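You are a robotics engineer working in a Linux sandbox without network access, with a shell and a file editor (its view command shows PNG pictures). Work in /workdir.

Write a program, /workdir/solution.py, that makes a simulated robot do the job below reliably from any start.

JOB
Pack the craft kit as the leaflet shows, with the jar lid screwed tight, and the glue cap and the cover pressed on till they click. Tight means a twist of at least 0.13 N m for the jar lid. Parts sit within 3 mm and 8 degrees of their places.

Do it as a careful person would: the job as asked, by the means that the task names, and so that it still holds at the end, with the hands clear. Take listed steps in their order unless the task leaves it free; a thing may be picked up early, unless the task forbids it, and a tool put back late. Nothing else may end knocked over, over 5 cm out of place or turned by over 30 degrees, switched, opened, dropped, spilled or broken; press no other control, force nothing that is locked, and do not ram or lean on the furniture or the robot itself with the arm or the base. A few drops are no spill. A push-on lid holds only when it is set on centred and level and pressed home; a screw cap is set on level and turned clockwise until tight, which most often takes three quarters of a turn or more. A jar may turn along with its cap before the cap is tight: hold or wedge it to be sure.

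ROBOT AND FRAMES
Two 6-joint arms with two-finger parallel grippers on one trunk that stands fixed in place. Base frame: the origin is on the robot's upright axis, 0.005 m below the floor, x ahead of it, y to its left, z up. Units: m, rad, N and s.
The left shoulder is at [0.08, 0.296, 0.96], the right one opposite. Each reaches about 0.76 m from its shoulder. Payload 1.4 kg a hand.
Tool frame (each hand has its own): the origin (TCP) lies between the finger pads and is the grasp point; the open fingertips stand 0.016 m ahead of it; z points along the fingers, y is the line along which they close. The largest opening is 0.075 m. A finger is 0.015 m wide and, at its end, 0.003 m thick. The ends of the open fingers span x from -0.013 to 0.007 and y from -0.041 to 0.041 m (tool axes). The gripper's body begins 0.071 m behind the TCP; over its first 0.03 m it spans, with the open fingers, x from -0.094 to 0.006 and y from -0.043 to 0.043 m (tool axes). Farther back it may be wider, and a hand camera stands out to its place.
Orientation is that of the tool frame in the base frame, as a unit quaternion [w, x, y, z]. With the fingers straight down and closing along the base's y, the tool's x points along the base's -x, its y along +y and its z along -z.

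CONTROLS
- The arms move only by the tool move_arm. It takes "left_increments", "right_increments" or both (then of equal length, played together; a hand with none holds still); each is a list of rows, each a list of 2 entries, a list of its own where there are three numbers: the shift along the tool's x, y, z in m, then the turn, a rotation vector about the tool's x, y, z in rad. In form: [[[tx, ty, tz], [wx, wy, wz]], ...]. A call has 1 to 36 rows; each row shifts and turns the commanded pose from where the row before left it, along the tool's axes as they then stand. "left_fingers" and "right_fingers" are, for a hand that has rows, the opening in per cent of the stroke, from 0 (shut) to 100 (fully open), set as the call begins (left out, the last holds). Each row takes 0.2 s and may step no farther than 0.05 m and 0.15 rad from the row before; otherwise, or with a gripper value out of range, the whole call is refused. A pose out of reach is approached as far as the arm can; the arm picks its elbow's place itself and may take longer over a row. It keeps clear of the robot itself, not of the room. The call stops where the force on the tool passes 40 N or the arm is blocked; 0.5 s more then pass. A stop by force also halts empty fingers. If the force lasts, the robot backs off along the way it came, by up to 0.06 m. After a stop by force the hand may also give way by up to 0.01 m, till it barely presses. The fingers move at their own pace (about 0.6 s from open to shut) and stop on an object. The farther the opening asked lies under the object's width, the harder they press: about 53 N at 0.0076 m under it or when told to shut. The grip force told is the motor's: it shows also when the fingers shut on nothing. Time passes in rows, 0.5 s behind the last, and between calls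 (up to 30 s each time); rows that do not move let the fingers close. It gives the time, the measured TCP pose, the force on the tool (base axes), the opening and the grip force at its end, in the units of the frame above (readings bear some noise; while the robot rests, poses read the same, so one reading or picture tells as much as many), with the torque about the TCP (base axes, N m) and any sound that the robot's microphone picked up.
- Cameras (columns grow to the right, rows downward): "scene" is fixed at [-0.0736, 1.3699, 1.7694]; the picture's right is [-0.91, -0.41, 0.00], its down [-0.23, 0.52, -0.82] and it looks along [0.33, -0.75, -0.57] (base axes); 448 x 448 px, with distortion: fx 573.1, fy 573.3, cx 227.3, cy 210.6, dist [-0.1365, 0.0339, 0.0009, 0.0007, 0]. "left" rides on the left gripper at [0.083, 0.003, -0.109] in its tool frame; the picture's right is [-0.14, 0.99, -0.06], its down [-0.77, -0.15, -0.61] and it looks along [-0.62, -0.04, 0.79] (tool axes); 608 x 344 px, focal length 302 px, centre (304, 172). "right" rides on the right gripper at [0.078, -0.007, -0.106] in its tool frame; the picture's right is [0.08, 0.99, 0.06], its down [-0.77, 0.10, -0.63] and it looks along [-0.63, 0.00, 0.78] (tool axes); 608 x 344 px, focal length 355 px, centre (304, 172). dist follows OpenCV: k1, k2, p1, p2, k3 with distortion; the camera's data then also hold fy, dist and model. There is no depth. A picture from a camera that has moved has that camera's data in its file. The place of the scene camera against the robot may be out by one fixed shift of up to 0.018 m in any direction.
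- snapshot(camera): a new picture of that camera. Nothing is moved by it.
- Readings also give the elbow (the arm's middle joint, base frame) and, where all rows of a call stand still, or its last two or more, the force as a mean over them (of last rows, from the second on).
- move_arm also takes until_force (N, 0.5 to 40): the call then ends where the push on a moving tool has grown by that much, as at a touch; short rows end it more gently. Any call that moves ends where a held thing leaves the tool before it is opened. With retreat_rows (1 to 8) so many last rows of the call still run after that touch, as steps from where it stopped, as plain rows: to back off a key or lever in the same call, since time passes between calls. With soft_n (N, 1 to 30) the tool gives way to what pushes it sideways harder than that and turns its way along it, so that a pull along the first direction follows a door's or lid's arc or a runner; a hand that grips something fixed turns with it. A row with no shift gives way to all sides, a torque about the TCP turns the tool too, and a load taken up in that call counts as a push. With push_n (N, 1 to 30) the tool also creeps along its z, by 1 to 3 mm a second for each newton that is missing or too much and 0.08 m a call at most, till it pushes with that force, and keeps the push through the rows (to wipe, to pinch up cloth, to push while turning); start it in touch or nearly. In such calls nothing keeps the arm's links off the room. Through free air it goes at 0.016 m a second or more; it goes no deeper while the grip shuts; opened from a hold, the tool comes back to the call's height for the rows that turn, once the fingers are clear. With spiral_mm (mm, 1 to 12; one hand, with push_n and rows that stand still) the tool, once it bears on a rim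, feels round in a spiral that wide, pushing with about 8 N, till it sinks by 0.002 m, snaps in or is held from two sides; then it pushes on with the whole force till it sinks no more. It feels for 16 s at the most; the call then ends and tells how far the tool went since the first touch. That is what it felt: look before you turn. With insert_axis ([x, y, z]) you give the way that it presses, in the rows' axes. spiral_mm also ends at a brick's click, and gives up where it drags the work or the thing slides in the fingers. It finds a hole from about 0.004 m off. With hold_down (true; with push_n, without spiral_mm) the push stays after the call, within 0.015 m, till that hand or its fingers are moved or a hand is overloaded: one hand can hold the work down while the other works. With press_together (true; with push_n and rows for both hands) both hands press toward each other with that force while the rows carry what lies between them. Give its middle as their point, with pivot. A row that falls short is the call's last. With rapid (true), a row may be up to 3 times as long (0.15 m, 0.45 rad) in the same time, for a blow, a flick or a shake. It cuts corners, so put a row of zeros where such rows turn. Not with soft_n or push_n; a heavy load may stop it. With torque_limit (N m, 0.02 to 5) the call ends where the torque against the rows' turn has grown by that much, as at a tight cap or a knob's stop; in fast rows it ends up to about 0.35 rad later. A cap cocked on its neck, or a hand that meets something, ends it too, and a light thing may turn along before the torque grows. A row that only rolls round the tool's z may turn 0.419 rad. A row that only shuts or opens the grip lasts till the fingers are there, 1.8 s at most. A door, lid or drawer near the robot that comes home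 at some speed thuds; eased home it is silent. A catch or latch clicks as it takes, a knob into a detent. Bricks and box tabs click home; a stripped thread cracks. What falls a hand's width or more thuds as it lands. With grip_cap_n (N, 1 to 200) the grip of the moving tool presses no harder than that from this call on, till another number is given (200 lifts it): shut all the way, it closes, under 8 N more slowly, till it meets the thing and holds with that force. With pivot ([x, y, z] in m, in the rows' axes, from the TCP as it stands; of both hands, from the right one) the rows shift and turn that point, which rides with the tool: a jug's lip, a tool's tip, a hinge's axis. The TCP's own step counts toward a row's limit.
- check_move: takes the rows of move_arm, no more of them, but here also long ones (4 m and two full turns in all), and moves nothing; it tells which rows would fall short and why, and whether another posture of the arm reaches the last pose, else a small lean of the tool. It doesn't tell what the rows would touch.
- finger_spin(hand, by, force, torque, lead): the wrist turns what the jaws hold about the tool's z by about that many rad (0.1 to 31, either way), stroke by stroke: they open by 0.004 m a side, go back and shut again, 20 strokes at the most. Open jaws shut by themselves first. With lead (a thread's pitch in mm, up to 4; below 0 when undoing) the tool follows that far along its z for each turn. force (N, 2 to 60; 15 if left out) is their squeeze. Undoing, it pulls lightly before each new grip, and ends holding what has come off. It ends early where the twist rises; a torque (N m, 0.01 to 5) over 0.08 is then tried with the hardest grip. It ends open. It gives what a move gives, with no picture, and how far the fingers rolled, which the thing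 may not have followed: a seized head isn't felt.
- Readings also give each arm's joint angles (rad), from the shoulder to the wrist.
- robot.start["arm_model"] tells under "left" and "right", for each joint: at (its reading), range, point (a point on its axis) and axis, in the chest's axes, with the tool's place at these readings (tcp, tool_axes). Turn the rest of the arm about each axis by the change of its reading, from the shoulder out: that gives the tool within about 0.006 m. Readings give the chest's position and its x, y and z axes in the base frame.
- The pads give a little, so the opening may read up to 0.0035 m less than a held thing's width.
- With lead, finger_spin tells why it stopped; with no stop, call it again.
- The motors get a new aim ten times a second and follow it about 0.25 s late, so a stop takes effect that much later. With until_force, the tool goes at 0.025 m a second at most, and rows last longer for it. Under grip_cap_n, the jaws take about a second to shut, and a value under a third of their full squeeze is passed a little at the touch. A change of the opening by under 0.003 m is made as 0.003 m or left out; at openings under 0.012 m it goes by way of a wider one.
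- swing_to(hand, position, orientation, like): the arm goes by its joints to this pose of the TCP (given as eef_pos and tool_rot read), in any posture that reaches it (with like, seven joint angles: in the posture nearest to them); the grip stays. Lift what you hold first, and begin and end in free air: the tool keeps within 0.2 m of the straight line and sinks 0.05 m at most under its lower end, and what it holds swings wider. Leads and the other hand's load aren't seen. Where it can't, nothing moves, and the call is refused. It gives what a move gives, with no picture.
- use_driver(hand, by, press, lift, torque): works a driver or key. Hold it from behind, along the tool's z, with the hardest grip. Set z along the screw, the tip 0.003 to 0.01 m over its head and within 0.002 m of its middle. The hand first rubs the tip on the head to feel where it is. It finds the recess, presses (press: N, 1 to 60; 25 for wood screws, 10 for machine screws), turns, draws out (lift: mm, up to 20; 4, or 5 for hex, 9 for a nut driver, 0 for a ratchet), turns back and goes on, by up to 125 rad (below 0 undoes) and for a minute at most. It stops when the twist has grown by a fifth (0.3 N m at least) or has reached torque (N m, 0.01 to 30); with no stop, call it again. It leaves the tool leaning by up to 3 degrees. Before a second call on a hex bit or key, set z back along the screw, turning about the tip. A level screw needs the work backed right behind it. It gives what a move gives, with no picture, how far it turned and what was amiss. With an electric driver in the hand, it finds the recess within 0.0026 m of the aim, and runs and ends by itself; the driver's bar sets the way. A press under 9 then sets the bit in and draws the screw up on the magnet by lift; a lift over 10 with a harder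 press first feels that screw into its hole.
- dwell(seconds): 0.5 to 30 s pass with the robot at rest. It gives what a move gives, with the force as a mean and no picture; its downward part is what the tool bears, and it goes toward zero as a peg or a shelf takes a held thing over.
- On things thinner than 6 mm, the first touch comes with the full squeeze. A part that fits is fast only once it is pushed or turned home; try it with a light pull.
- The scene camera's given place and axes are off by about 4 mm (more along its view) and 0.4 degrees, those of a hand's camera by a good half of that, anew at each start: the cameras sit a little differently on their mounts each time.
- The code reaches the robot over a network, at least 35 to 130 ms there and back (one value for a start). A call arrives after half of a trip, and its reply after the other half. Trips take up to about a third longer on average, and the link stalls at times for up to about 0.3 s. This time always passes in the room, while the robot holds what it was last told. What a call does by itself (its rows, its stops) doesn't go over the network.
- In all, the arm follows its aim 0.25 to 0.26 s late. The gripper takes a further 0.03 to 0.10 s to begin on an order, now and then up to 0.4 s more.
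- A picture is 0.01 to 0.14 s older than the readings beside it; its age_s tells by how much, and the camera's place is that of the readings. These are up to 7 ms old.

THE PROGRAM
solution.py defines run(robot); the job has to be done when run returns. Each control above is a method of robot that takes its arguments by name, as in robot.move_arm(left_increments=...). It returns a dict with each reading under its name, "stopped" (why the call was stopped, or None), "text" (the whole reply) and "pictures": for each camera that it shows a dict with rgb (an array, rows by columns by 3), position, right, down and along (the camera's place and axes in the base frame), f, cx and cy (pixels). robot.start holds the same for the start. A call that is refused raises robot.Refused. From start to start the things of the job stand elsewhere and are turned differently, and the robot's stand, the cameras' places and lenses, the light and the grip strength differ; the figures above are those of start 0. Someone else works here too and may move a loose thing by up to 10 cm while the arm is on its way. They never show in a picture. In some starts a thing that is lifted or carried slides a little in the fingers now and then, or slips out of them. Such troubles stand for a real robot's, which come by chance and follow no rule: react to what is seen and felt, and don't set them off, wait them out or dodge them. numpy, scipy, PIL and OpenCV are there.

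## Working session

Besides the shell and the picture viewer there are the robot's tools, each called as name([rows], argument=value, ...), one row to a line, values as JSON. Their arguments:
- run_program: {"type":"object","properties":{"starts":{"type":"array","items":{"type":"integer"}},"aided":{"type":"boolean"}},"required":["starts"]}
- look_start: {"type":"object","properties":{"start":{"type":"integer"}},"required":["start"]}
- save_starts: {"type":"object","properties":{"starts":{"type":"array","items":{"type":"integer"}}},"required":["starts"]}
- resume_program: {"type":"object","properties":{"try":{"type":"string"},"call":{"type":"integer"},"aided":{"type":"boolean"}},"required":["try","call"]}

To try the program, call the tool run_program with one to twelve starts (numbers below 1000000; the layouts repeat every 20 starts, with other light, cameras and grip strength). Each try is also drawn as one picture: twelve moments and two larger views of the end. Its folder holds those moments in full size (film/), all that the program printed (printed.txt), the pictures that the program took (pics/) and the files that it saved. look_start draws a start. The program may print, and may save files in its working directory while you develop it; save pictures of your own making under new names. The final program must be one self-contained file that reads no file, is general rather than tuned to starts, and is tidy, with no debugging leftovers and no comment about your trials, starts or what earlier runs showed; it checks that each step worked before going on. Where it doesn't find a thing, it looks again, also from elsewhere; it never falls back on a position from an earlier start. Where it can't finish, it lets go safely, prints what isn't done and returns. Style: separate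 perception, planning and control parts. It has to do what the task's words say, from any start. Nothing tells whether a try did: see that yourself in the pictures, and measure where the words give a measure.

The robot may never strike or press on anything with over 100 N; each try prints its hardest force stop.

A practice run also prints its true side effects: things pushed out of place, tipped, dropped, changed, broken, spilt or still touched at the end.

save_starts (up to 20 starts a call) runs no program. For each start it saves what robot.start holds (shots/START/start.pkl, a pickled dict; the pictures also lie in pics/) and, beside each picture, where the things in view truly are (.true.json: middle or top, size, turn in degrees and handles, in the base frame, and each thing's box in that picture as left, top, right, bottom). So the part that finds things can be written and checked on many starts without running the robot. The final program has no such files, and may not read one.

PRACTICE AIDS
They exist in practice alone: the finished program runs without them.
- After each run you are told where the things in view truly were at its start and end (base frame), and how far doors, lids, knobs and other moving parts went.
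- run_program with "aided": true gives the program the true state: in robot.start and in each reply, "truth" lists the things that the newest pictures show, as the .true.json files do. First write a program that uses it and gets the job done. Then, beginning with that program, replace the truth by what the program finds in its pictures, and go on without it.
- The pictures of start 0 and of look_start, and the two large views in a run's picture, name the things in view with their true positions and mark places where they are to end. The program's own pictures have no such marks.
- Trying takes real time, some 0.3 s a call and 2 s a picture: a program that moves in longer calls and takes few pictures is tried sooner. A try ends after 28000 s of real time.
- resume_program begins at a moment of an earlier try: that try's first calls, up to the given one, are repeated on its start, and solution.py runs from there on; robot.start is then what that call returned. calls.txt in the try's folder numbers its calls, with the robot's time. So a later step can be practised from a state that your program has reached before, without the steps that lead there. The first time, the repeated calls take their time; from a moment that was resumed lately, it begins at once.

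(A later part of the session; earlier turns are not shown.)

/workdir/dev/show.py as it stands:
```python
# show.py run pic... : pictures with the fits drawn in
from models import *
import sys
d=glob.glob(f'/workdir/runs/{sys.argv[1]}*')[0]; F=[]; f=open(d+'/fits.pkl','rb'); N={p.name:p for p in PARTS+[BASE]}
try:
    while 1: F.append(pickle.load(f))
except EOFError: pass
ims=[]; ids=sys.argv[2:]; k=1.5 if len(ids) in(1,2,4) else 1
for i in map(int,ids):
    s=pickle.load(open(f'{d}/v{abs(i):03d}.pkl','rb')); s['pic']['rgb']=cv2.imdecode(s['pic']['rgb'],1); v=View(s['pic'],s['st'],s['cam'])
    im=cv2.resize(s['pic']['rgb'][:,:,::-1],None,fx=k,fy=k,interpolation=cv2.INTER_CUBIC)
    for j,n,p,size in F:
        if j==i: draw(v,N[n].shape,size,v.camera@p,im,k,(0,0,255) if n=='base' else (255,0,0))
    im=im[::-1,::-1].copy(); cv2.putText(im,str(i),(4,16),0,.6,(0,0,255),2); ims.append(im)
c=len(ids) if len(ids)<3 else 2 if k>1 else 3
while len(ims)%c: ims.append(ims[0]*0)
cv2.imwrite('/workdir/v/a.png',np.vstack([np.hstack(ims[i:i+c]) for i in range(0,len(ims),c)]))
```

```bash
cd /workdir; cat src/s4_find.py
```

```text
ON_TABLE = [0.005, 0.005, 0.0012, 0.004, 0.004, 0.1]
ASKEW = [0.005, 0.005, 0.004, 0.08, 0.08, 0.1]
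FIRM_IN_HAND = [0.003, 0.0005, 0.003, 0.0001, 0.003, 0.0001]
SLID_IN_HAND = [0.004, 0.0005, 0.004, 0.0001, 0.1, 0.0001]
COVER_SWAY = np.array([0, 0, 0, 0.01, 0, 0.015])
IN_SEAT = [0.001, 0.001, 0.003, 0.06, 0.06, 0.03]
LEVEL_IN_SEAT = [0.0008, 0.0008, 0.0002, 0.002, 0.002, 0.02]
WORK_AREA = np.array([[0.1, -0.7], [0.9, 0.7]])


def table_grid(area, step, z):
    x, y = np.meshgrid(*(np.arange(low, high, step) for low, high in area.T), indexing="ij")
    return np.stack([x, y, z + 0 * x], -1)


def around(place):
    return place[:2] + np.array([[-0.15], [0.15]])


def posed(points, places, yaws):
    """The points of a part, for each of many places and turns."""
    return places[:, None] + points @ turns(2, -yaws)


def facing(view, places):
    away = view.camera[:3, 3] - places
    return np.arctan2(away[:, 1], away[:, 0])


def colour_score(view, patches, size, places, yaws, mask):
    """From 0 to 1 for each place: whether the patches that show have their colours."""
    score = np.ones(len(places))
    for colour, points in patches:
        pixels = view.pixels(posed(points * size, places, yaws))
        shows = view.within(pixels, mask)
        score *= ((view.likeness(colour, pixels) * shows).sum(1) + 0.06) / (shows.sum(1) + 0.1)
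    return score


def candidates(view, part, size, table, area, count):
    """The poses on the table at which colours and edges most suggest the part."""
    places = table_grid(area, 0.005 if part is COVER else 0.0025, table).reshape(-1, 3)
    pixels = view.pixels(places + UP * part.patches[0][1][0, 2] * size)
    busy = cv2.dilate((norm(view.edge_field) > 0.15).astype(np.uint8), np.ones((61, 61), np.uint8)) & view.free
    places = places[view.within(pixels, busy) & (norm(places - view.camera[:3, 3]) < 0.7)]
    yaws = facing(view, places)
    keep = colour_score(view, part.patches[:1], size, places, yaws, view.free) > 0.4
    places, yaws = places[keep], yaws[keep]
    if part.period:
        steps = np.arange(0, part.period, 0.07 if part is COVER else 0.175)
        places, yaws = np.repeat(places, len(steps), 0), np.tile(steps, len(places))
    score = np.ones(len(places))
    for patch in part.patches[::-1]:
        score = score * colour_score(view, [patch], size, places, yaws, view.free)
        places, yaws, score = places[score > 0.15], yaws[score > 0.15], score[score > 0.15]
    marks = part.shape.edges(np.array([0 if part.period else 250, 0, 350.0]))
    marks = marks[::len(marks) // 40 + 1]
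    pixels, normals = view.edge_pixels(posed(marks[:, :3] * size, places, yaws), posed(marks[:, 3:6], 0 * places, yaws))
    score = np.sqrt(score) * (sample(view.edge_field, pixels) * doubled(normals)).sum(2).mean(1)
    poses = []
    while len(poses) < count and score.max(initial=0) > 0.05:
        best = score.argmax()
        poses.append(upright(*places[best], yaws[best]))
        score[norm(places - places[best]) < 0.006] = 0
    return poses


class Sighting(Fit):
    """A fit of a part, scored by its edges and its colours."""

    def __init__(self, view, part, size, guess, leeway=ON_TABLE, hidden_by=(), search=0, axes=np.eye(3), group=None):
        leeway = np.r_[leeway[:5], leeway[5] if part.period else 1e-3]
        super().__init__(view, group or part.shape, size, guess, leeway, hidden_by, search, axes=axes)
        place, eye = self.pose[None, :3, 3], apply(inverse(self.pose), view.camera[:3, 3]) / size
        turn = rot(UP * (0 if part.period else facing(view, place)[0] - yaw_of(self.pose)))
        neighbours = Group(group.members[1:] if group else [])
        base_shows_through = group and part in (ROLL, JAR)
        patches = [(colour, points[neighbours.shows(points @ turn.T, eye)] @ (self.pose[:3, :3] @ turn).T)
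                   for colour, points in part.patches[:1 if base_shows_through else None]]
        self.colours = colour_score(view, patches, size, place, np.zeros(1), self.mask)[0]
        self.score = self.quality * self.colours**0.3


def base_candidates(view, size, table):
    """Poses at which the base would cover the most teal and the least of anything else."""
    cell = 0.005
    places = table_grid(WORK_AREA, cell, table + 0.012)
    pixels = view.pixels(places)
    evidence = ((2 * view.likeness("teal", pixels) - 1) * view.within(pixels, view.free)).astype(np.float32)
    offsets, found = table_grid(np.array([[-30, -30], [30.5, 30.5]]) * cell, cell, 0) / size, []
    for yaw in np.arange(0, np.pi, 0.087):
        x, y, _ = np.moveaxis(offsets @ rot(UP * yaw), -1, 0)
        distance = outline_distance(x, y, *BASE.shape.outline)
        score = cv2.filter2D(evidence, -1, (distance < 0) * 1.0)
        score -= cv2.filter2D(np.maximum(evidence, 0), -1, (distance > 3) * 1.0)
        found.append((score.max() / (distance < 0).sum(), *places.reshape(-1, 3)[score.argmax(), :2], yaw))
    share, x, y, yaw = max(found)
    return share, [upright(x, y, table, yaw + flip) for flip in (0, np.pi)]


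class Scene:
    """Where everything is believed to be."""

    SEEN = 0.42

    def __init__(self):
        self.calibration = Calibration()
        self.loose = {}
        self.seated = {}
        self.fast = set()
        self.lost = {}
        self.held, self.in_hand = None, None
        self.base_found = False

    @property
    def size(self):
        return self.calibration.size

    def seat(self, part, base=None):
        return (self.calibration.base if base is None else base) @ frame(self.place(part) * self.size)

    def place(self, part):
        """Where the part sits in the base, or is to; cap and lid go where their bottle and jar were seen."""
        under = self.seated.get(CARRIER.get(part), part.seat)
        return self.seated.get(part, np.r_[under[:2], part.seat[2]])

    def in_kit(self, part):
        """The part's shape among what is seated. The base counts the edges of the seated parts as its own."""
        others = [other for other in (BASE, *self.seated) if other not in (part, COVER)]
        return Group([(part.shape, np.zeros(3), 1)] +
                     [(other.shape, self.place(other) - self.place(part), 3 * (part is BASE)) for other in others])

    def poses(self):
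        return {BASE: self.calibration.base, **{part: self.seat(part) for part in self.seated}, **self.loose}

    def missing(self):
        return [part for part in PARTS if part not in self.loose and part not in self.seated]

    def undone(self):
        return [part for part in PARTS if part not in (self.fast if part in FASTENED else self.seated)]

    def unseat(self, part):
        self.loose[part] = self.seat(part)
        del self.seated[part]

    def lose(self, part, pose):
        """Notes that the part has gone from about this pose."""
        self.lost[part] = np.r_[pose[:2, 3], self.calibration.table]
        self.loose.pop(part, None)
        self.seated.pop(part, None)
        self.fast.discard(part)
        self.held = None if part is self.held else self.held
        self.base_found &= part is not BASE

    def hull(self, part, pose):
        return apply(pose, part.shape.hull * self.size)

    def in_front(self, view, part, pose):
        """Hulls of the opaque things that may hide this one."""
        reach = norm((pose - view.camera)[:2, 3]) + (0.15 if part in (BASE, COVER) else -0.015)
        poses = self.loose if part is BASE or part in self.seated else self.poses()
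        poses = {other: at for other, at in poses.items() if norm((at - view.camera)[:2, 3]) < reach}
        if self.held:
            poses[self.held] = view.tool @ self.in_hand
        elif COVER in self.seated:
            poses[COVER] = self.seat(COVER)
        hulls = [apply(at, HANDLE_HULL * self.size) if other is COVER else self.hull(other, at)
                 for other, at in poses.items() if other not in (part, BASE)]
        return [hull for hull in hulls if apply(inverse(view.camera), hull)[:, 2].min() > 0.01]

    def on_base(self, pose):
        return outline_distance(*apply(inverse(self.calibration.base), pose[:3, 3])[:2] / self.size,
                                *BASE.shape.outline) < 0

    def flat(self, pose):
        """Whether a part at this pose stands on the bare table."""
        return tilt_of(pose) < 0.035 and pose[2, 3] < self.calibration.table + 0.012 and not self.on_base(pose)

    def settled(self, pose):
        return upright(*pose[:2, 3], self.calibration.table, yaw_of(pose)) if self.flat(pose) else pose

    def sight(self, view, part, pose, search, hidden_by=()):
        leeway = np.multiply(ON_TABLE if self.flat(pose) else ASKEW, [1, 1, 1 + 2 * (part is COVER), 1, 1, 1])
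        return Sighting(view, part, self.size, pose, leeway, hidden_by, search)

    def find_base(self, views):
        """Finds the base with no idea of where it is, and calibrates the arms on it."""
        calibration, wide = self.calibration, [0.02] * 3 + [0.06] * 3
        leads = [(*base_candidates(calibration.place(view), self.size, calibration.table), view) for view in views]
        fits = [Fit(view, BASE.shape, self.size, pose, wide, search=16, spread=5)
                for _, poses, view in sorted(leads, key=lambda lead: -lead[0])[:5] for pose in poses]
        fits = [Fit(fit.view, BASE.shape, self.size, fit.pose, wide, search=6) for fit in fits]
        best = max(fits, key=lambda fit: fit.quality * min(fit.share / 0.6, 1))
        if best.quality < 0.58 or best.share < 0.4:
            return
        calibration.loosen_base(0.1, best.pose)
        self.base_found = calibration.see_base(best.view, best)
        for *_, view in sorted(leads, key=lambda lead: -lead[0]):
            if view is not best.view:
                fit = Fit(calibration.place(view), BASE.shape, self.size, calibration.base, wide, search=56, spread=5)
                fit = Fit(view, BASE.shape, self.size, fit.pose, wide, search=6)
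                if fit.share > 0.3 and fit.quality > 0.85 * best.quality:
                    calibration.see_base(view, fit)

    def find_parts(self, views, parts, area=WORK_AREA):
        """Looks for these parts; each gets the free place that the views agree on most."""
        claims = []
        for part in parts:
            self.loose.pop(part, None)
        for part in parts:
            leads = [self.sight(view, part, pose, 10 * (part is COVER))
                     for view in views for pose in self._guesses(view, part, area)]
            leads = sorted((s for s in leads if s.score > self.SEEN and s.share > 0.4), key=lambda s: -s.score * s.share)
            for _ in range(6):
                if not leads:
                    break
                pose = self.settled(leads[0].pose)
                leads = [s for s in leads if norm((s.pose - pose)[:2, 3]) > 0.008]
                checks = [self.sight(view, part, pose, 6) for view in views]
                claims.append((sum(max(s.score - 0.35, -0.15) * s.share**2 for s in checks), part, pose))
        for evidence, part, pose in sorted(claims, key=lambda claim: -claim[0]):
            if evidence > 0.05 and part not in self.loose and not self._taken(part, pose):
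                self.loose[part] = pose

    def _guesses(self, view, part, area):
        """Likely poses on the table; for a part that has been lost, also on the base and askew in its seat."""
        table = self.calibration.table
        poses = [pose for pose in candidates(view, part, self.size, table, area, 3) if not self.on_base(pose)]
        if part in self.lost:
            raised = candidates(view, part, self.size, table + 15 * self.size, area, 3)
            if part is COVER:
                return poses + [Fit(view, HANDLE, self.size, pose, [0.03] * 3 + [0.2] * 3, search=10).pose
                                for pose in raised]
            poses += filter(self.on_base, raised)
            poses += [shifted(self.seat(part), UP * part.entry * self.size * share) for share in (0, 0.5, 1)]
        return poses

    def _taken(self, part, pose):
        return any(outline_distance(*apply(inverse(at), pose[:3, 3])[:2] / self.size, *other.shape.outline) < 2
                   for other, at in self.poses().items() if other not in (BASE, CARRIER.get(part)) and part is not COVER)

    def observe_base(self, view):
        """Follows the base and returns its pose as it appears in this view, or None if it doesn't."""
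        calibration, leeway = self.calibration, [0.01, 0.01, 0.003, 0.007, 0.007, 0.04]
        shape = self.in_kit(BASE)
        hidden_by = self.in_front(calibration.place(view), BASE, calibration.base)
        fit = Fit(view, shape, self.size, calibration.base, leeway, hidden_by, search=16)
        if fit.count < (60 if self.held and fit.quality > 0.65 else 120):
            return None
        hazy = self.held is COVER or COVER in self.seated
        if fit.quality < (0.45 if hazy else 0.55):
            fits = [fit] + [Fit(view, shape, self.size, pose, leeway, hidden_by, search=30, spread=5)
                            for pose in (calibration.base, *base_candidates(view, self.size, calibration.table)[1])]
            margins = [fit.quality - (0.43 - 0.06 * hazy if norm((fit.pose - calibration.base)[:3, 3]) < 0.015 else
                                      0.6 if fit.count > 250 else 1) for fit in fits]
            fit, self.base_found = fits[np.argmax(margins)], max(margins) > 0
            if not self.base_found:
                return None
        self.base_found, seen = True, inverse(view.camera) @ fit.pose
        if not calibration.see_base(view, fit, gate=25):
            calibration.loosen_base(0.02, fit.pose)
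            calibration.see_base(view, fit)
        return calibration.place(view).camera @ frame(seen[:3, 3] * self.size / fit.size, seen[:3, :3])

    def _sight_held(self, view, guess, leeway, search, group=None, part=None):
        closing = view.tool[:3, 1]
        ahead = unit(np.cross(closing, UP))
        axes = np.c_[ahead, closing, np.cross(ahead, closing)]
        leeway = leeway + COVER_SWAY * (self.held is COVER)
        return Sighting(view, part or self.held, self.size, guess, leeway, (), search, axes, group)

    def observe_grip(self, view, part, pose, grasp):
        """Measures how a part that hasn't been lifted yet sits in the shut fingers."""
        self.loose.pop(part, None)
        self.held = part
        play = twist_between(inverse(grasp), inverse(view.tool) @ pose) * [1, 0, 1, 0, 1, 0]
        self.in_hand = nudged(inverse(grasp), play)
        sighting = self._sight_held(view, view.tool @ self.in_hand, FIRM_IN_HAND, 20)
        for _ in range(2):
            sighting = self._sight_held(view, sighting.pose, FIRM_IN_HAND, 0)
        if sighting.quality > self.SEEN:
            self.in_hand = inverse(view.tool) @ sighting.pose

    def observe_held(self, view, sunk=False):
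        """Follows the part, which may have slid in the fingers; returns whether it was seen there."""
        guess = view.tool @ self.in_hand
        turned, group = turned_like(self.held, guess, self.seat(self.held)), self.in_kit(self.held) if sunk else None
        sight = functools.partial(self._sight_held, view, group=group)
        best, slid = sight(turned, FIRM_IN_HAND, 0), sight(turned, SLID_IN_HAND, 14)
        if best.quality < 0.7 or slid.departure() > 1.5:
            pads = view.tool @ frame(PAD)
            slides = [shifted(pads @ frame(axes=turns(1, pitch)) @ inverse(pads) @ turned, -UP * drop)
                      for drop in (0, 0.007, 0.014, 0.021)[:1 if sunk else 4] for pitch in (0, -0.18, 0.18, -0.4, 0.4)]
            slid = max((sight(pose, SLID_IN_HAND, 14) for pose in slides),
                       key=lambda s: s.support - 0.3 * norm(twist_between(turned, s.pose)[3:]))
            slid = sight(slid.pose, SLID_IN_HAND, 0)
            unturned = sight(frame(slid.pose[:3, 3], turned[:3, :3]), FIRM_IN_HAND, 0)
            best = (best, unturned, slid)[np.argmax([best.support + 0.035, unturned.support + 0.022, slid.support])]
        if best.quality > self.SEEN:
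            self.in_hand = inverse(view.tool) @ best.pose @ inverse(turned) @ guess
        return best.quality > self.SEEN

    def fingertips_over(self, view, part):
        """How far over the foot of the upright part between them the fingertips are."""
        guesses = [level(view.tool @ frame((PAD[0], 0, TIP + height))) for height in np.arange(-0.024, 0.007, 0.006)]
        best = max((self._sight_held(view, guess, FIRM_IN_HAND, 8, part=part) for guess in guesses),
                   key=lambda s: s.support)
        return (inverse(view.tool) @ best.pose)[2, 3] - TIP

    def observe_seated(self, view, part, base):
        """Whether the part is seen in its seat; None if this view can't tell."""
        seat, group = base @ frame(part.seat * self.size), self.in_kit(part)
        hidden_by = self.in_front(view, part, seat)
        free = Sighting(view, part, self.size, seat, IN_SEAT, hidden_by, 12, group=group)
        if free.share < 0.4 or free.count < 25:
            return None
        flush, off = Sighting(view, part, self.size, seat, LEVEL_IN_SEAT, hidden_by, group=group), inverse(seat) @ free.pose
        highest = 0.0055 if part is LID and part not in self.fast else 0.0025
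        askew = norm(off[:2, 3]) > 0.0028 or not -0.0035 < off[2, 3] < highest or tilt_of(off) > 0.09
        best = flush if askew else free
        if best.quality < max(free.quality - 0.05, self.SEEN) or best.score < (0.14 if best.quality > 0.65 else 0.22):
            return False
        if part not in FASTENED:
            off = inverse(seat) @ flush.pose
            self.seated[part] = part.seat + np.r_[np.clip(off[:2, 3] / self.size, -0.8, 0.8), 0]
        return True

    def observe_loose(self, view):
        """Follows the loose parts, looks round for those that are gone, and returns the poses of the ones seen."""
        seen, gone = {}, []
        for part, pose in list(self.loose.items()):
            distance = norm(apply(pose, UP * part.shape.height * self.size) - view.camera[:3, 3])
            if distance < 0.45:
                sighting = self.sight(view, part, pose, 5 // max(distance, 0.14), self.in_front(view, part, pose))
                if (sighting.share > 0.3 or sighting.count > 60) and (sighting.score > self.SEEN or sighting.quality > 0.51):
                    self.loose[part] = self.settled(sighting.pose)
                    seen[part] = level(sighting.pose) if self.flat(sighting.pose) else sighting.pose
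                elif (sighting.count > 25 and sighting.quality < 0.25 if part is COVER else
                      sighting.share > 0.6 and sighting.score < 0.25 and sighting.quality < self.SEEN and distance < 0.35):
                    self.lose(part, pose)
                    gone.append(part)
        for part in gone:
            self.find_parts([view], [part], around(self.lost[part]))
        return seen | {part: self.loose[part] for part in gone if part in self.loose}
```

```bash
cd /workdir; cat src/s6_control.py
```

```text
# ======================================================================================
# Control
# ======================================================================================

STILL = [[0, 0, 0], [0, 0, 0]]
DEAD_BAND = np.array([0.0003, 0.0025, 0.0009, 0.0026, 0.0034, 0.0037])  # how far each joint trails its aim
GUARD_FORCE = 22
HARDEST_GRIP = 200
TIGHT = 0.14
TIGHTENING = [(34, 0.17), (35, 0.16), (36, 0.15), (36, TIGHT)]  # push (N) and twist (N m), as the jar keeps slipping
SCREWING = (2.5, 22)  # rad; a lid that binds sooner, or still doesn't after that, hasn't caught the thread
MOST_STEPS = 30


class Setback(Exception):
    """A step didn't work out. weight is how many further steps that uses up."""

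    def __init__(self, reason, weight=2):
        super().__init__(reason)
        self.weight = weight


class Arms:
    """Motions of the two arms, in calibrated poses."""

    def __init__(self, robot, calibration):
        self.robot, self.calibration, self.readings = robot, calibration, robot.start
        self.slack = {hand: np.zeros(6) for hand in HANDS}
        self.push, self.clicked = 0.0, False

    def joints(self, hand):
        return backward(hand, tool_reading(self.readings, hand))

    def tool(self, hand):
        return self.calibration.tool_at(hand, self.joints(hand))

    def opening(self, hand):
        return self.readings[hand + "_opening"]

    def load(self, hand):
        """How hard the tool presses down. Along a stretched arm, the force read is mostly the joints' friction."""
        joints, force = self.joints(hand), np.array(self.readings[hand + "_wrist_force"])
        shoulder, _, wrist, _ = forward(hand, joints)[1]
        along = (wrist - shoulder) / norm((wrist - shoulder)[:2])
        return force[2] - (joints[2] < 0.8) * along[2] * (force[:2] @ along[:2])

    def look(self, hand):
        return self.calibration.place(View(self.robot.snapshot(camera=hand)["pictures"][hand], self.readings, hand))

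    def play(self, hand, rows, opening=None, **options):
        if opening is not None:
            options[hand + "_fingers"] = float(np.clip(100 * opening / FULL_OPENING, 0, 100))
        for k in range(0, len(rows), 36):
            try:
                self.readings = self.robot.move_arm(**{hand + "_increments": rows[k:k + 36]}, **options)
            except self.robot.Refused as refusal:
                raise Setback(f"refused: {refusal}") from refusal
            self.clicked |= bool(re.search("^heard.*(snap|click)", self.readings["text"], re.MULTILINE))
            if self.readings["stopped"]:
                raise Setback(self.readings["stopped"])

    def squeeze(self, hand, force):
        self.play(hand, [STILL] * 3, 0, grip_cap_n=force)

    def _aim(self, hand, aims, rest, **options):
        steps = [inverse(a) @ b for a, b in itertools.pairwise(forward(hand, aims)[0])]
        self.play(hand, [[s[:3, 3].tolist(), rotvec(s).tolist()] for s in steps] + [STILL] * rest, **options)

    def follow(self, hand, path, pace=0.04, swing=0.135, rest=1, **options):
        """Runs through the postures at up to pace metres and swing radians a row, easing in and out."""
        path = np.vstack([np.linspace(a, b, 4) for a, b in itertools.pairwise(path)])
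        twists = np.array([twist_between(a, b) for a, b in itertools.pairwise(forward(hand, path)[0])])
        gone = np.r_[0, np.cumsum(np.maximum(norm(twists[:, :3]) / pace, norm(twists[:, 3:]) / swing) + 1e-9)]
        speeds = np.r_[0.3, 0.7, np.ones(int(gone[-1]) - 1), 0.7, 0.3] if gone[-1] > 1 else np.ones(1)
        stops = np.r_[0, np.cumsum(speeds)] * gone[-1] / speeds.sum()
        path = np.stack([np.interp(stops, gone, column) for column in path.T], -1)
        aims = [path[0] + self.slack[hand]]
        for before, joints in itertools.pairwise(path):
            self.slack[hand] = np.clip(self.slack[hand] + 4 * (joints - before), -DEAD_BAND, DEAD_BAND)
            aims.append(joints + self.slack[hand])
        self._aim(hand, aims + self.push * give(hand, path), rest, **options)

    def straight(self, hand, *targets, pace=0.015, **options):
        poses = [nudged(a, t * twist_between(a, b)) for a, b in itertools.pairwise([self.tool(hand), *targets])
                 for t in np.linspace(0, 1, 6)]
        path = self.calibration.joints_for(hand, np.array(poses))
        self.follow(hand, [self.joints(hand), *limited(path[1:] + self.joints(hand) - path[0])], pace, **options)

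    def lift(self, hand, height, **options):
        self.straight(hand, shifted(self.tool(hand), UP * height), **options)

    def reach(self, hand, target, tolerance, **options):
        """Goes straight to a pose in free air and makes up for what the soft joints leave."""
        for gain in (1, 0.8, 0.7, 0.6):
            self.straight(hand, nudged(self.tool(hand), gain * twist_between(self.tool(hand), target)), **options)
            miss = twist_between(self.tool(hand), target)
            if norm(miss[:3] * [1, 1, 0.6]) < tolerance and norm(miss[3:]) < 12 * tolerance:
                return
        if norm(miss[:3]) > 0.005:
            raise Setback("the hand doesn't get to its place")

    def turn(self, hand, centre, angle, **options):
        """Turns about the upright through a point of the tool; returns whether a torque limit ended that, and where."""
        start, stopped = self.tool(hand), False
        axis = frame(apply(start, centre))
        try:
            self.straight(hand, *(axis @ upright(0, 0, 0, share * angle) @ inverse(axis) @ start
                                  for share in np.linspace(0.1, 1, 10)), swing=0.1, **options)
        except Setback as stop:
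            if "torque grew" not in str(stop):
                raise
            stopped = True
        return stopped, yaw_of(self.tool(hand) @ inverse(start))

    def bear(self, hand, force):
        """Presses straight down with this force on what the tool touches, or nearly touches."""
        for _ in range(11):
            joints, change = self.joints(hand), np.clip(force - self.load(hand), -12, 7)
            if abs(change) < 2:
                break
            self._aim(hand, joints + np.outer(self.load(hand) + np.linspace(0, change, 3), give(hand, joints)), 3)
        self.push = force

    def ease(self, hand):
        if self.load(hand) > 5:
            self.bear(hand, 2.5)
        self.push = 0.0


class Packer:
    """Carries the leaflet's steps out."""

    def __init__(self, robot):
        self.scene = Scene()
        self.calibration, self.space = self.scene.calibration, Space(self.scene)
        self.planner, self.arms = Planner(self.scene, self.space), Arms(robot, self.calibration)
        self.working, self.given_up = None, set()
        self.screwed = 0.0

    # ---- getting about and looking

    def travel(self, hand, joints, opening=None, pace=0.045):
        if self.working not in (None, hand):
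            self.park()
        scene, self.working = self.scene, hand
        load = scene.hull(scene.held, scene.in_hand) if scene.held else np.zeros((0, 3))
        path, short = self.space.route(hand, self.arms.joints(hand), limited(joints),
                                       self.arms.opening(hand) if opening is None else opening, load)
        if short > 0.02:
            raise Setback("no clear way")
        self.arms.follow(hand, path, pace, rest=2, opening=opening)

    def park(self):
        if self.working:
            self.travel(self.working, parked(self.working), 0.02)
        self.working = None

    def begin(self):
        for hand in HANDS:
            measured = self.calibration.see_fingers(self.arms.look(hand))
            self.arms.follow(hand, [self.arms.joints(hand), parked(hand)], rest=2)
            if not measured:
                self.calibration.see_fingers(self.arms.look(hand))

    def look_from(self, hand, joints):
        self.travel(hand, joints, 0.003)
        return self.arms.look(hand)

    def observe(self, hand):
        """Looks, and returns the poses of the base and the loose parts that show."""
        view = self.arms.look(hand)
        base = self.scene.observe_base(view)
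        return {BASE: None if base is None else level(base), **self.scene.observe_loose(view)}

    def survey(self):
        """Looks all over the table for the base and the missing parts."""
        scene = self.scene
        views = [self.look_from(hand, joints) for hand, joints in self.planner.lookouts()]
        if not scene.base_found:
            scene.find_base(views)
        if not scene.base_found:
            raise Setback("the base doesn't show", 6)
        scene.find_parts([self.calibration.place(view) for view in views], scene.missing())
        self.space.learn()

    def search(self, part):
        """Looks for a part round where it was last."""
        place, views = self.scene.lost[part], []
        for hand, joints in self.planner.lookouts_on(place):
            views.append(self.look_from(hand, joints))
            base = self.scene.observe_base(views[-1])
            if base is not None and part not in FASTENED and self.scene.observe_seated(views[-1], part, base):
                return
            self.scene.find_parts(views, [part], around(place))
            if part in self.scene.loose:
                return

    def inspect(self, parts):
        """Makes sure that these parts sit in their seats."""
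        scene, doubts = self.scene, dict.fromkeys(parts, 0)
        for hand, joints in self.planner.lookouts_on(self.calibration.base[:3, 3]):
            view = self.look_from(hand, joints)
            base = scene.observe_base(view)
            for part in list(doubts) if base is not None else ():
                verdict = scene.observe_seated(view, part, base)
                doubts[part] += verdict is False
                if verdict:
                    del doubts[part]
            if not doubts:
                return
        wrong = [part for part, count in doubts.items() if count > 1]
        for part in wrong:
            scene.lose(part, scene.seat(part))
        if wrong:
            raise Setback(f"the {wrong[0].name} isn't in its seat")

    # ---- taking and leaving

    def locate(self, move):
        """Looks at the part that the hand is near, and returns its pose if all is still about as planned."""
        before, seen = dict(self.scene.loose), self.observe(move.hand)
        if move.part in self.scene.seated and seen[BASE] is not None:
            seen[move.part] = self.scene.seat(move.part, seen[BASE])
        if seen.get(move.part) is None:
            self.scene.lose(move.part, move.start)
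            raise Setback(f"the {move.part.name} isn't where it was")
        pose = turned_like(move.part, seen[move.part], move.start)
        change = twist_between(move.start, pose)
        if norm(change[:3]) > 0.012 or norm(change[3:]) > 0.15:
            raise Setback(f"the {move.part.name} has moved")
        for other, at in before.items():
            if other not in self.scene.loose or norm((self.scene.loose[other] - at)[:3, 3]) > 0.025:
                raise Setback(f"the {other.name} has moved", 0)
        return pose

    def holds(self, move):
        """Whether anything is between the shut fingers; a part that has slid may hang by its neck."""
        return 0.005 < self.arms.opening(move.hand) < move.hold.width * self.scene.size + 0.006

    def grip(self, move):
        """Shuts the fingers on the part and returns its pose."""
        hand, arms = move.hand, self.arms
        standoff = self.planner.standoff(move.part, move.hold, move.start @ move.grasp)
        self.travel(hand, self.calibration.joints_for(hand, shifted(move.start @ move.grasp, standoff)),
                    self.planner.opening(move.hold))
        arms.reach(hand, shifted(self.locate(move) @ move.grasp, standoff - 0.008 * unit(standoff)), 0.0015)
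        pose = self.locate(move)
        self.shut_on(move, pose)
        return pose

    def shut_on(self, move, pose):
        self.arms.reach(move.hand, pose @ move.grasp, 0.0012, pace=0.005, rest=2, until_force=GUARD_FORCE)
        self.arms.squeeze(move.hand, move.part.squeeze)
        if abs(self.arms.opening(move.hand) + 0.001 - move.hold.width * self.scene.size) > 0.0045:
            raise Setback(f"the fingers missed the {move.part.name}")

    def take(self, move):
        """Grips the part, once more if the first grip is seen to be too far off for seating it, and lifts it."""
        scene, arms, hand = self.scene, self.arms, move.hand
        pose = self.grip(move)
        scene.observe_grip(arms.look(hand), move.part, pose, move.grasp)
        if move.kind == "seat" and norm((inverse(scene.in_hand) - move.grasp)[:3, 3] * [0.5, 0.5, 1]) > 0.0018:
            pose = arms.tool(hand) @ scene.in_hand
            arms.play(hand, [STILL] * 2, self.planner.opening(move.hold))
            self.shut_on(move, pose)
            scene.observe_grip(arms.look(hand), move.part, pose, move.grasp)
        arms.lift(hand, 0.025, pace=0.008, rest=2)
        scene.observe_held(arms.look(hand))

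    def carry(self, move, height):
        """Brings the held part over its goal."""
        tool = shifted(move.goal, UP * height) @ inverse(self.scene.in_hand)
        self.travel(move.hand, self.calibration.joints_for(move.hand, tool), pace=0.03)
        if not self.holds(move):
            raise Setback(f"the {move.part.name} has slipped out")

    def let_go(self, move):
        arms, hand = self.arms, move.hand
        arms.ease(hand)
        self.scene.held = None
        arms.play(hand, [STILL] * 2, self.planner.opening(move.hold) - 0.006 * (move.kind == "seat"))
        tool = arms.tool(hand)
        arms.straight(hand, shifted(tool, self.planner.standoff(move.part, move.hold, tool)), pace=0.008, rest=2)

    def set_down(self, move):
        arms, scene = self.arms, self.scene
        self.carry(move, 0.025)
        view = arms.look(move.hand)
        scene.observe_base(view)
        scene.observe_held(view)
        arms.reach(move.hand, shifted(move.goal, UP * 0.006) @ inverse(scene.in_hand), 0.0015, pace=0.005,
                   until_force=GUARD_FORCE)
        arms.straight(move.hand, shifted(move.goal, UP * -0.002) @ inverse(scene.in_hand), pace=0.003)
        scene.loose[move.part] = move.goal
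        self.let_go(move)
        self.observe(move.hand)

    # ---- the kinds of move

    def relay(self, move):
        self.take(move)
        self.set_down(move)

    def slide(self, move):
        arms, hand, lift = self.arms, move.hand, UP * 0.002
        self.grip(move)
        try:
            arms.straight(hand, shifted(arms.tool(hand), lift), shifted(move.goal @ move.grasp, lift), pace=0.008)
        finally:
            self.calibration.loosen_base(0.01, arms.tool(hand) @ inverse(move.grasp))
        self.let_go(move)
        self.observe(hand)

    def drag(self, move):
        scene, arms, hand = self.scene, self.arms, move.hand
        self.travel(hand, self.calibration.joints_for(hand, shifted(move.start @ move.grasp, UP * 0.025)), 0.0)
        tool, pull = self.locate(move) @ move.grasp, (move.goal - move.start)[:3, 3]
        arms.reach(hand, shifted(tool, UP * 0.003), 0.0015, pace=0.005)
        arms.bear(hand, 5)
        arms.straight(hand, shifted(arms.tool(hand), pull), pace=0.005)
        arms.ease(hand)
        arms.lift(hand, 0.04, pace=0.01, rest=2)
        scene.lose(move.part, move.goal)
        if move.part is not BASE:
            self.search(move.part)
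            if (scene.loose.get(move.part, move.goal) - move.start)[:3, 3] @ unit(pull) < 0.006:
                raise Setback(f"the {move.part.name} didn't come along", 0)

    def seat(self, move):
        part, scene = move.part, self.scene
        self.take(move)
        self.insert(move)
        scene.seated[part] = scene.place(part)
        if part in (CAP, COVER):
            scene.fast.add(part)
        self.screwed = 0.0
        self.let_go(move)
        if part not in scene.fast:
            self.confirm(move)

    def screw(self, move):
        """One clockwise stroke on the lid.

        Once the lid binds, the hand bears down to hold the jar still. It has to meet the full twist twice, and then
        turns on a little.
        """
        arms, hand, pose = self.arms, move.hand, self.grip(move)
        centre, left = (inverse(arms.tool(hand)) @ pose)[:3, 3] * [1, 0, 1], -yaw_of(inverse(move.start) @ move.goal)
        hard, tight = TIGHTENING[int(np.clip((self.screwed - 10) / 2, 0, len(TIGHTENING) - 1))]
        arms.squeeze(hand, HARDEST_GRIP)
        stops = 0
        for push, twist, most in ((14, 0.05, left), (hard, tight, left), (hard, TIGHT, 0.6), (hard, 0.22, 0.7)):
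            arms.bear(hand, push)
            stopped, gone = arms.turn(hand, centre, -min(left, most), torque_limit=twist)
            stops, left, self.screwed = stops + stopped, left + gone, self.screwed - gone
            if not stopped or left < 0.6:
                break
        arms.ease(hand)
        if stops > 2 and self.screwed < SCREWING[0] or self.screwed > SCREWING[1]:
            arms.bear(hand, 14)
            arms.turn(hand, centre, -yaw_of(inverse(move.start) @ move.goal) - left + 0.3)
            arms.ease(hand)
            self.scene.unseat(LID)
            raise Setback("the lid hasn't caught the thread")
        if stops > 2 and self.scene.fingertips_over(arms.look(hand), LID) > -0.0015:
            self.scene.fast.add(LID)
        self.let_go(move)
        self.confirm(move)

    # ---- putting a part into its seat

    def gauge(self, move, sunk=False):
        """Looks at the held part and its seat; returns the tool, the part and the seat as they appear."""
        scene, view = self.scene, self.arms.look(move.hand)
        base = scene.observe_base(view)
        rim_merges = move.part is COVER and (view.tool @ scene.in_hand)[2, 3] < self.calibration.table + 0.04
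        if base is None or not (rim_merges or scene.observe_held(view, sunk) or sunk):
            raise Setback(f"lost sight of the {move.part.name} or its seat")
        pose = view.tool @ scene.in_hand
        seat = turned_like(move.part, scene.seat(move.part, base), pose)
        if norm((seat - move.goal)[:3, 3]) > 0.02:
            raise Setback("the base has moved")
        return view.tool, pose, seat

    def line_up(self, move, offset, tolerance):
        """Corrects by sight till the part hangs level at this offset from its seat; returns the tool pose for that."""
        for attempt in range(7):
            tool, pose, seat = self.gauge(move)
            target, rim = shifted(seat, offset), move.part.shape.rim * self.scene.size
            aim, misses = target @ inverse(pose) @ tool, apply(target, rim) - apply(pose, rim)
            if norm(misses * [1, 1, 0.45]).max() < tolerance * (1 + 0.15 * attempt):
                return aim
            self.arms.reach(move.hand, aim, tolerance, pace=0.005, until_force=GUARD_FORCE)
        raise Setback(f"the {move.part.name} can't be lined up")

    def sink(self, move, aim, height):
        """Lowers the tool to aim; returns whether the part is felt and seen to get down to this height over its seat."""
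        arms, hand, size = self.arms, move.hand, self.scene.size
        above = shifted(aim, UP * ((arms.tool(hand) - aim)[2, 3] - 0.0015))
        arms.straight(hand, above, shifted(aim, UP * -0.002), pace=0.003, rest=2)
        felt, entry = (arms.tool(hand) - aim)[2, 3], min(move.part.entry, 12) * size
        self.calibration.loosen_base(0.001)
        _, pose, seat = self.gauge(move, sunk=True)
        seen = apply(inverse(seat) @ pose, move.part.shape.rim * size)[:, 2] - height
        return felt < 0.0025 and seen.max() < 0.63 * entry and np.ptp(seen) < 0.46 * entry

    def insert(self, move):
        """Lowers the part into its seat. Further attempts aim off along the line of sight, the least sure direction."""
        part, hand, arms = move.part, move.hand, self.arms
        entry, rest = part.entry * self.scene.size, {LID: 0.0045, CAP: 0.0015, COVER: 0.002}.get(part, 0)
        hover, stages = entry + 0.003, (entry - 0.003, rest) if part is SPOOL else (rest,)
        self.carry(move, 0.075 if part is COVER else entry + 0.02)
        for aside in (0, 0, 0.0015, -0.0015):
            if part is COVER:
                self.line_up(move, UP * 0.072, 0.003)
            ahead = unit(np.cross(arms.tool(hand)[:3, 1], UP))
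            aim = self.line_up(move, UP * hover + aside * ahead, 0.0011 if part is COVER else 0.0008)
            sunk = all(self.sink(move, shifted(aim, UP * (height - hover)), height) for height in stages)
            if sunk and (part not in (CAP, COVER) or self.press_home(move)):
                return
            arms.ease(hand)
            arms.lift(hand, (aim - arms.tool(hand))[2, 3] + 0.003, pace=0.006)
        raise Setback(f"the {part.name} doesn't go in")

    def press_home(self, move):
        """Presses harder and harder till there is a click; returns whether there was one."""
        for force in (6, 12, 18, 24, 29, 33):
            if not self.arms.clicked:
                if force > 0.6 * move.part.squeeze:
                    self.arms.squeeze(move.hand, force / 0.6)
                self.arms.bear(move.hand, force)
        return self.arms.clicked

    def confirm(self, move):
        view = self.arms.look(move.hand)
        base = self.scene.observe_base(view)
        if base is None or not self.scene.observe_seated(view, move.part, base):
            self.inspect([move.part])

    # ---- the job

    def execute(self, move):
        self.arms.clicked = False
        try:
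            getattr(self, move.kind)(move)
        except Setback:
            self.planner.failures.append((move.hand, (move.goal if self.scene.held else move.start) @ move.grasp))
            self.recover(move)
            raise

    def recover(self, move):
        """Leaves the hand empty and raised; a part that it still holds goes back to where it was taken."""
        scene, arms, hand = self.scene, self.arms, move.hand
        arms.ease(hand)
        if scene.held and self.holds(move):
            try:
                arms.lift(hand, 0.07 if move.part is COVER else 0.03, pace=0.008)
                return self.set_down(move._replace(kind="relay", goal=move.start))
            except Setback as setback:
                print(setback)
        if scene.held:
            scene.lose(move.part, arms.tool(hand))
        if self.working == hand:
            arms.play(hand, [STILL] * 2, self.planner.opening(move.hold) if move.hold else 0)
            arms.lift(hand, 0.04, pace=0.01)

    def step(self, part):
        """Does the next thing that this part needs."""
        scene = self.scene
        if scene.base_found:
            for other in scene.missing():
                if other in scene.lost and (other is part or other not in self.given_up):
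                    self.search(other)
        for _ in range(2):
            if not scene.base_found or part in scene.missing() or set(scene.missing()) - self.given_up:
                self.survey()
        self.given_up = set(scene.missing())
        if part in self.given_up:
            raise Setback(f"the {part.name} doesn't show", 12)
        if part not in scene.undone():
            return
        move = self.planner.next_move(part)
        if not move:
            self.survey()
            raise Setback(f"no way to get at the {part.name}", 10)
        if part is COVER and move.kind == "seat":
            self.inspect([other for other in scene.seated if other not in CARRIER.values()])
        self.execute(move)

    def pack(self):
        self.begin()
        budget = dict.fromkeys(PARTS, MOST_STEPS)
        while (undone := self.scene.undone()) and budget[undone[0]] > 0:
            try:
                budget[undone[0]] -= 1
                self.step(undone[0])
            except Setback as setback:
                budget[undone[0]] -= setback.weight
                print(setback)
        self.park()


def run(robot):
    packer = Packer(robot)
    try:
        packer.pack()
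    except Setback as setback:
        print(setback)
    undone = packer.scene.undone()
    print("Not done: " + ", ".join(part.name for part in undone) if undone else "The kit is packed.")
```

```bash
cd /workdir/dev; ./ctx 042_start177 545,612 'base|spool' | cut -c1-200 | head -90; python show.py 042_start177 71 72 73
```

```text
 fit 70 spool q0.65 c0.09 sh0.68 n108 [-0. -0. 0.8 0.6 -0.1 -0. ]
 fit 70 spool q0.65 c0.09 sh0.68 n108 [-0. -0. 0.8 0.6 -0.1 -0. ]
 gauge [-0.3 0.4 26.8 0.2 0.1 -0. ] TRUE [-0.4 1. ] z[26.6 68.6] tilt1 yaw-4.0
 #182 move r n7 t268.6 [ 455.5 -172.2 813.8] F [-1.4 -1. 0.7] Mz -0.03 o 0.0317 
 fit 71 base q0.67 c1.00 sh0.54 n606 [ 1.1 0. -0.3 -0.1 0.2 -0.1]
 fit 71 spool q0.61 c0.09 sh0.69 n110 [ 0.1 -0. 0.1 0.1 -0. -0. ]
 fit 71 spool q0.61 c0.09 sh0.69 n109 [ 0.1 -0. 0.6 0.6 -0.1 -0. ]
 gaugeS [-0.5 0.1 18.9 0. 0.3 -0. ] TRUE [ 0.4 -0.1] z[18.6 60.6] tilt1 yaw-4.0
 #184 move r n11 t271.9 [ 455.4 -171.5 795.2] F [0.5 0.6 2. ] Mz 0.02 o 0.0317 
 fit 72 base q0.65 c1.00 sh0.50 n547 [ 0.4 0. -0.2 -0.1 0.5 -0.1]
 fit 72 spool q0.55 c0.10 sh0.69 n109 [ 0.1 -0.2 0.5 0. -0. 0. ]
 fit 72 spool q0.55 c0.10 sh0.68 n108 [ 0.1 -0.2 1. 0.4 -0.1 0. ]
 gaugeS [ 0.9 8.9 -0.8 11.9 -2. -0. ] TRUE [-0.6 0. ] z[ 0.6 41.6] tilt1 yaw-3.0
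 #186 move r n8 t274.6 [ 456. -171.9 819.9] F [-0.1 0. -2.2] Mz 0.04 o 0.0317 
 fit 73 base q0.66 c1.00 sh0.55 n616 [ 0.4 -0.3 0.6 -0.1 0.1 -0. ]
 fit 73 spool q0.66 c0.01 sh0.69 n93 [-0. 0.1 -0.3 0. -0. -0. ]
 fit 73 spool q0.66 c0.01 sh0.69 n93 [-0. 0.1 -0.3 0. -0. -0. ]
```

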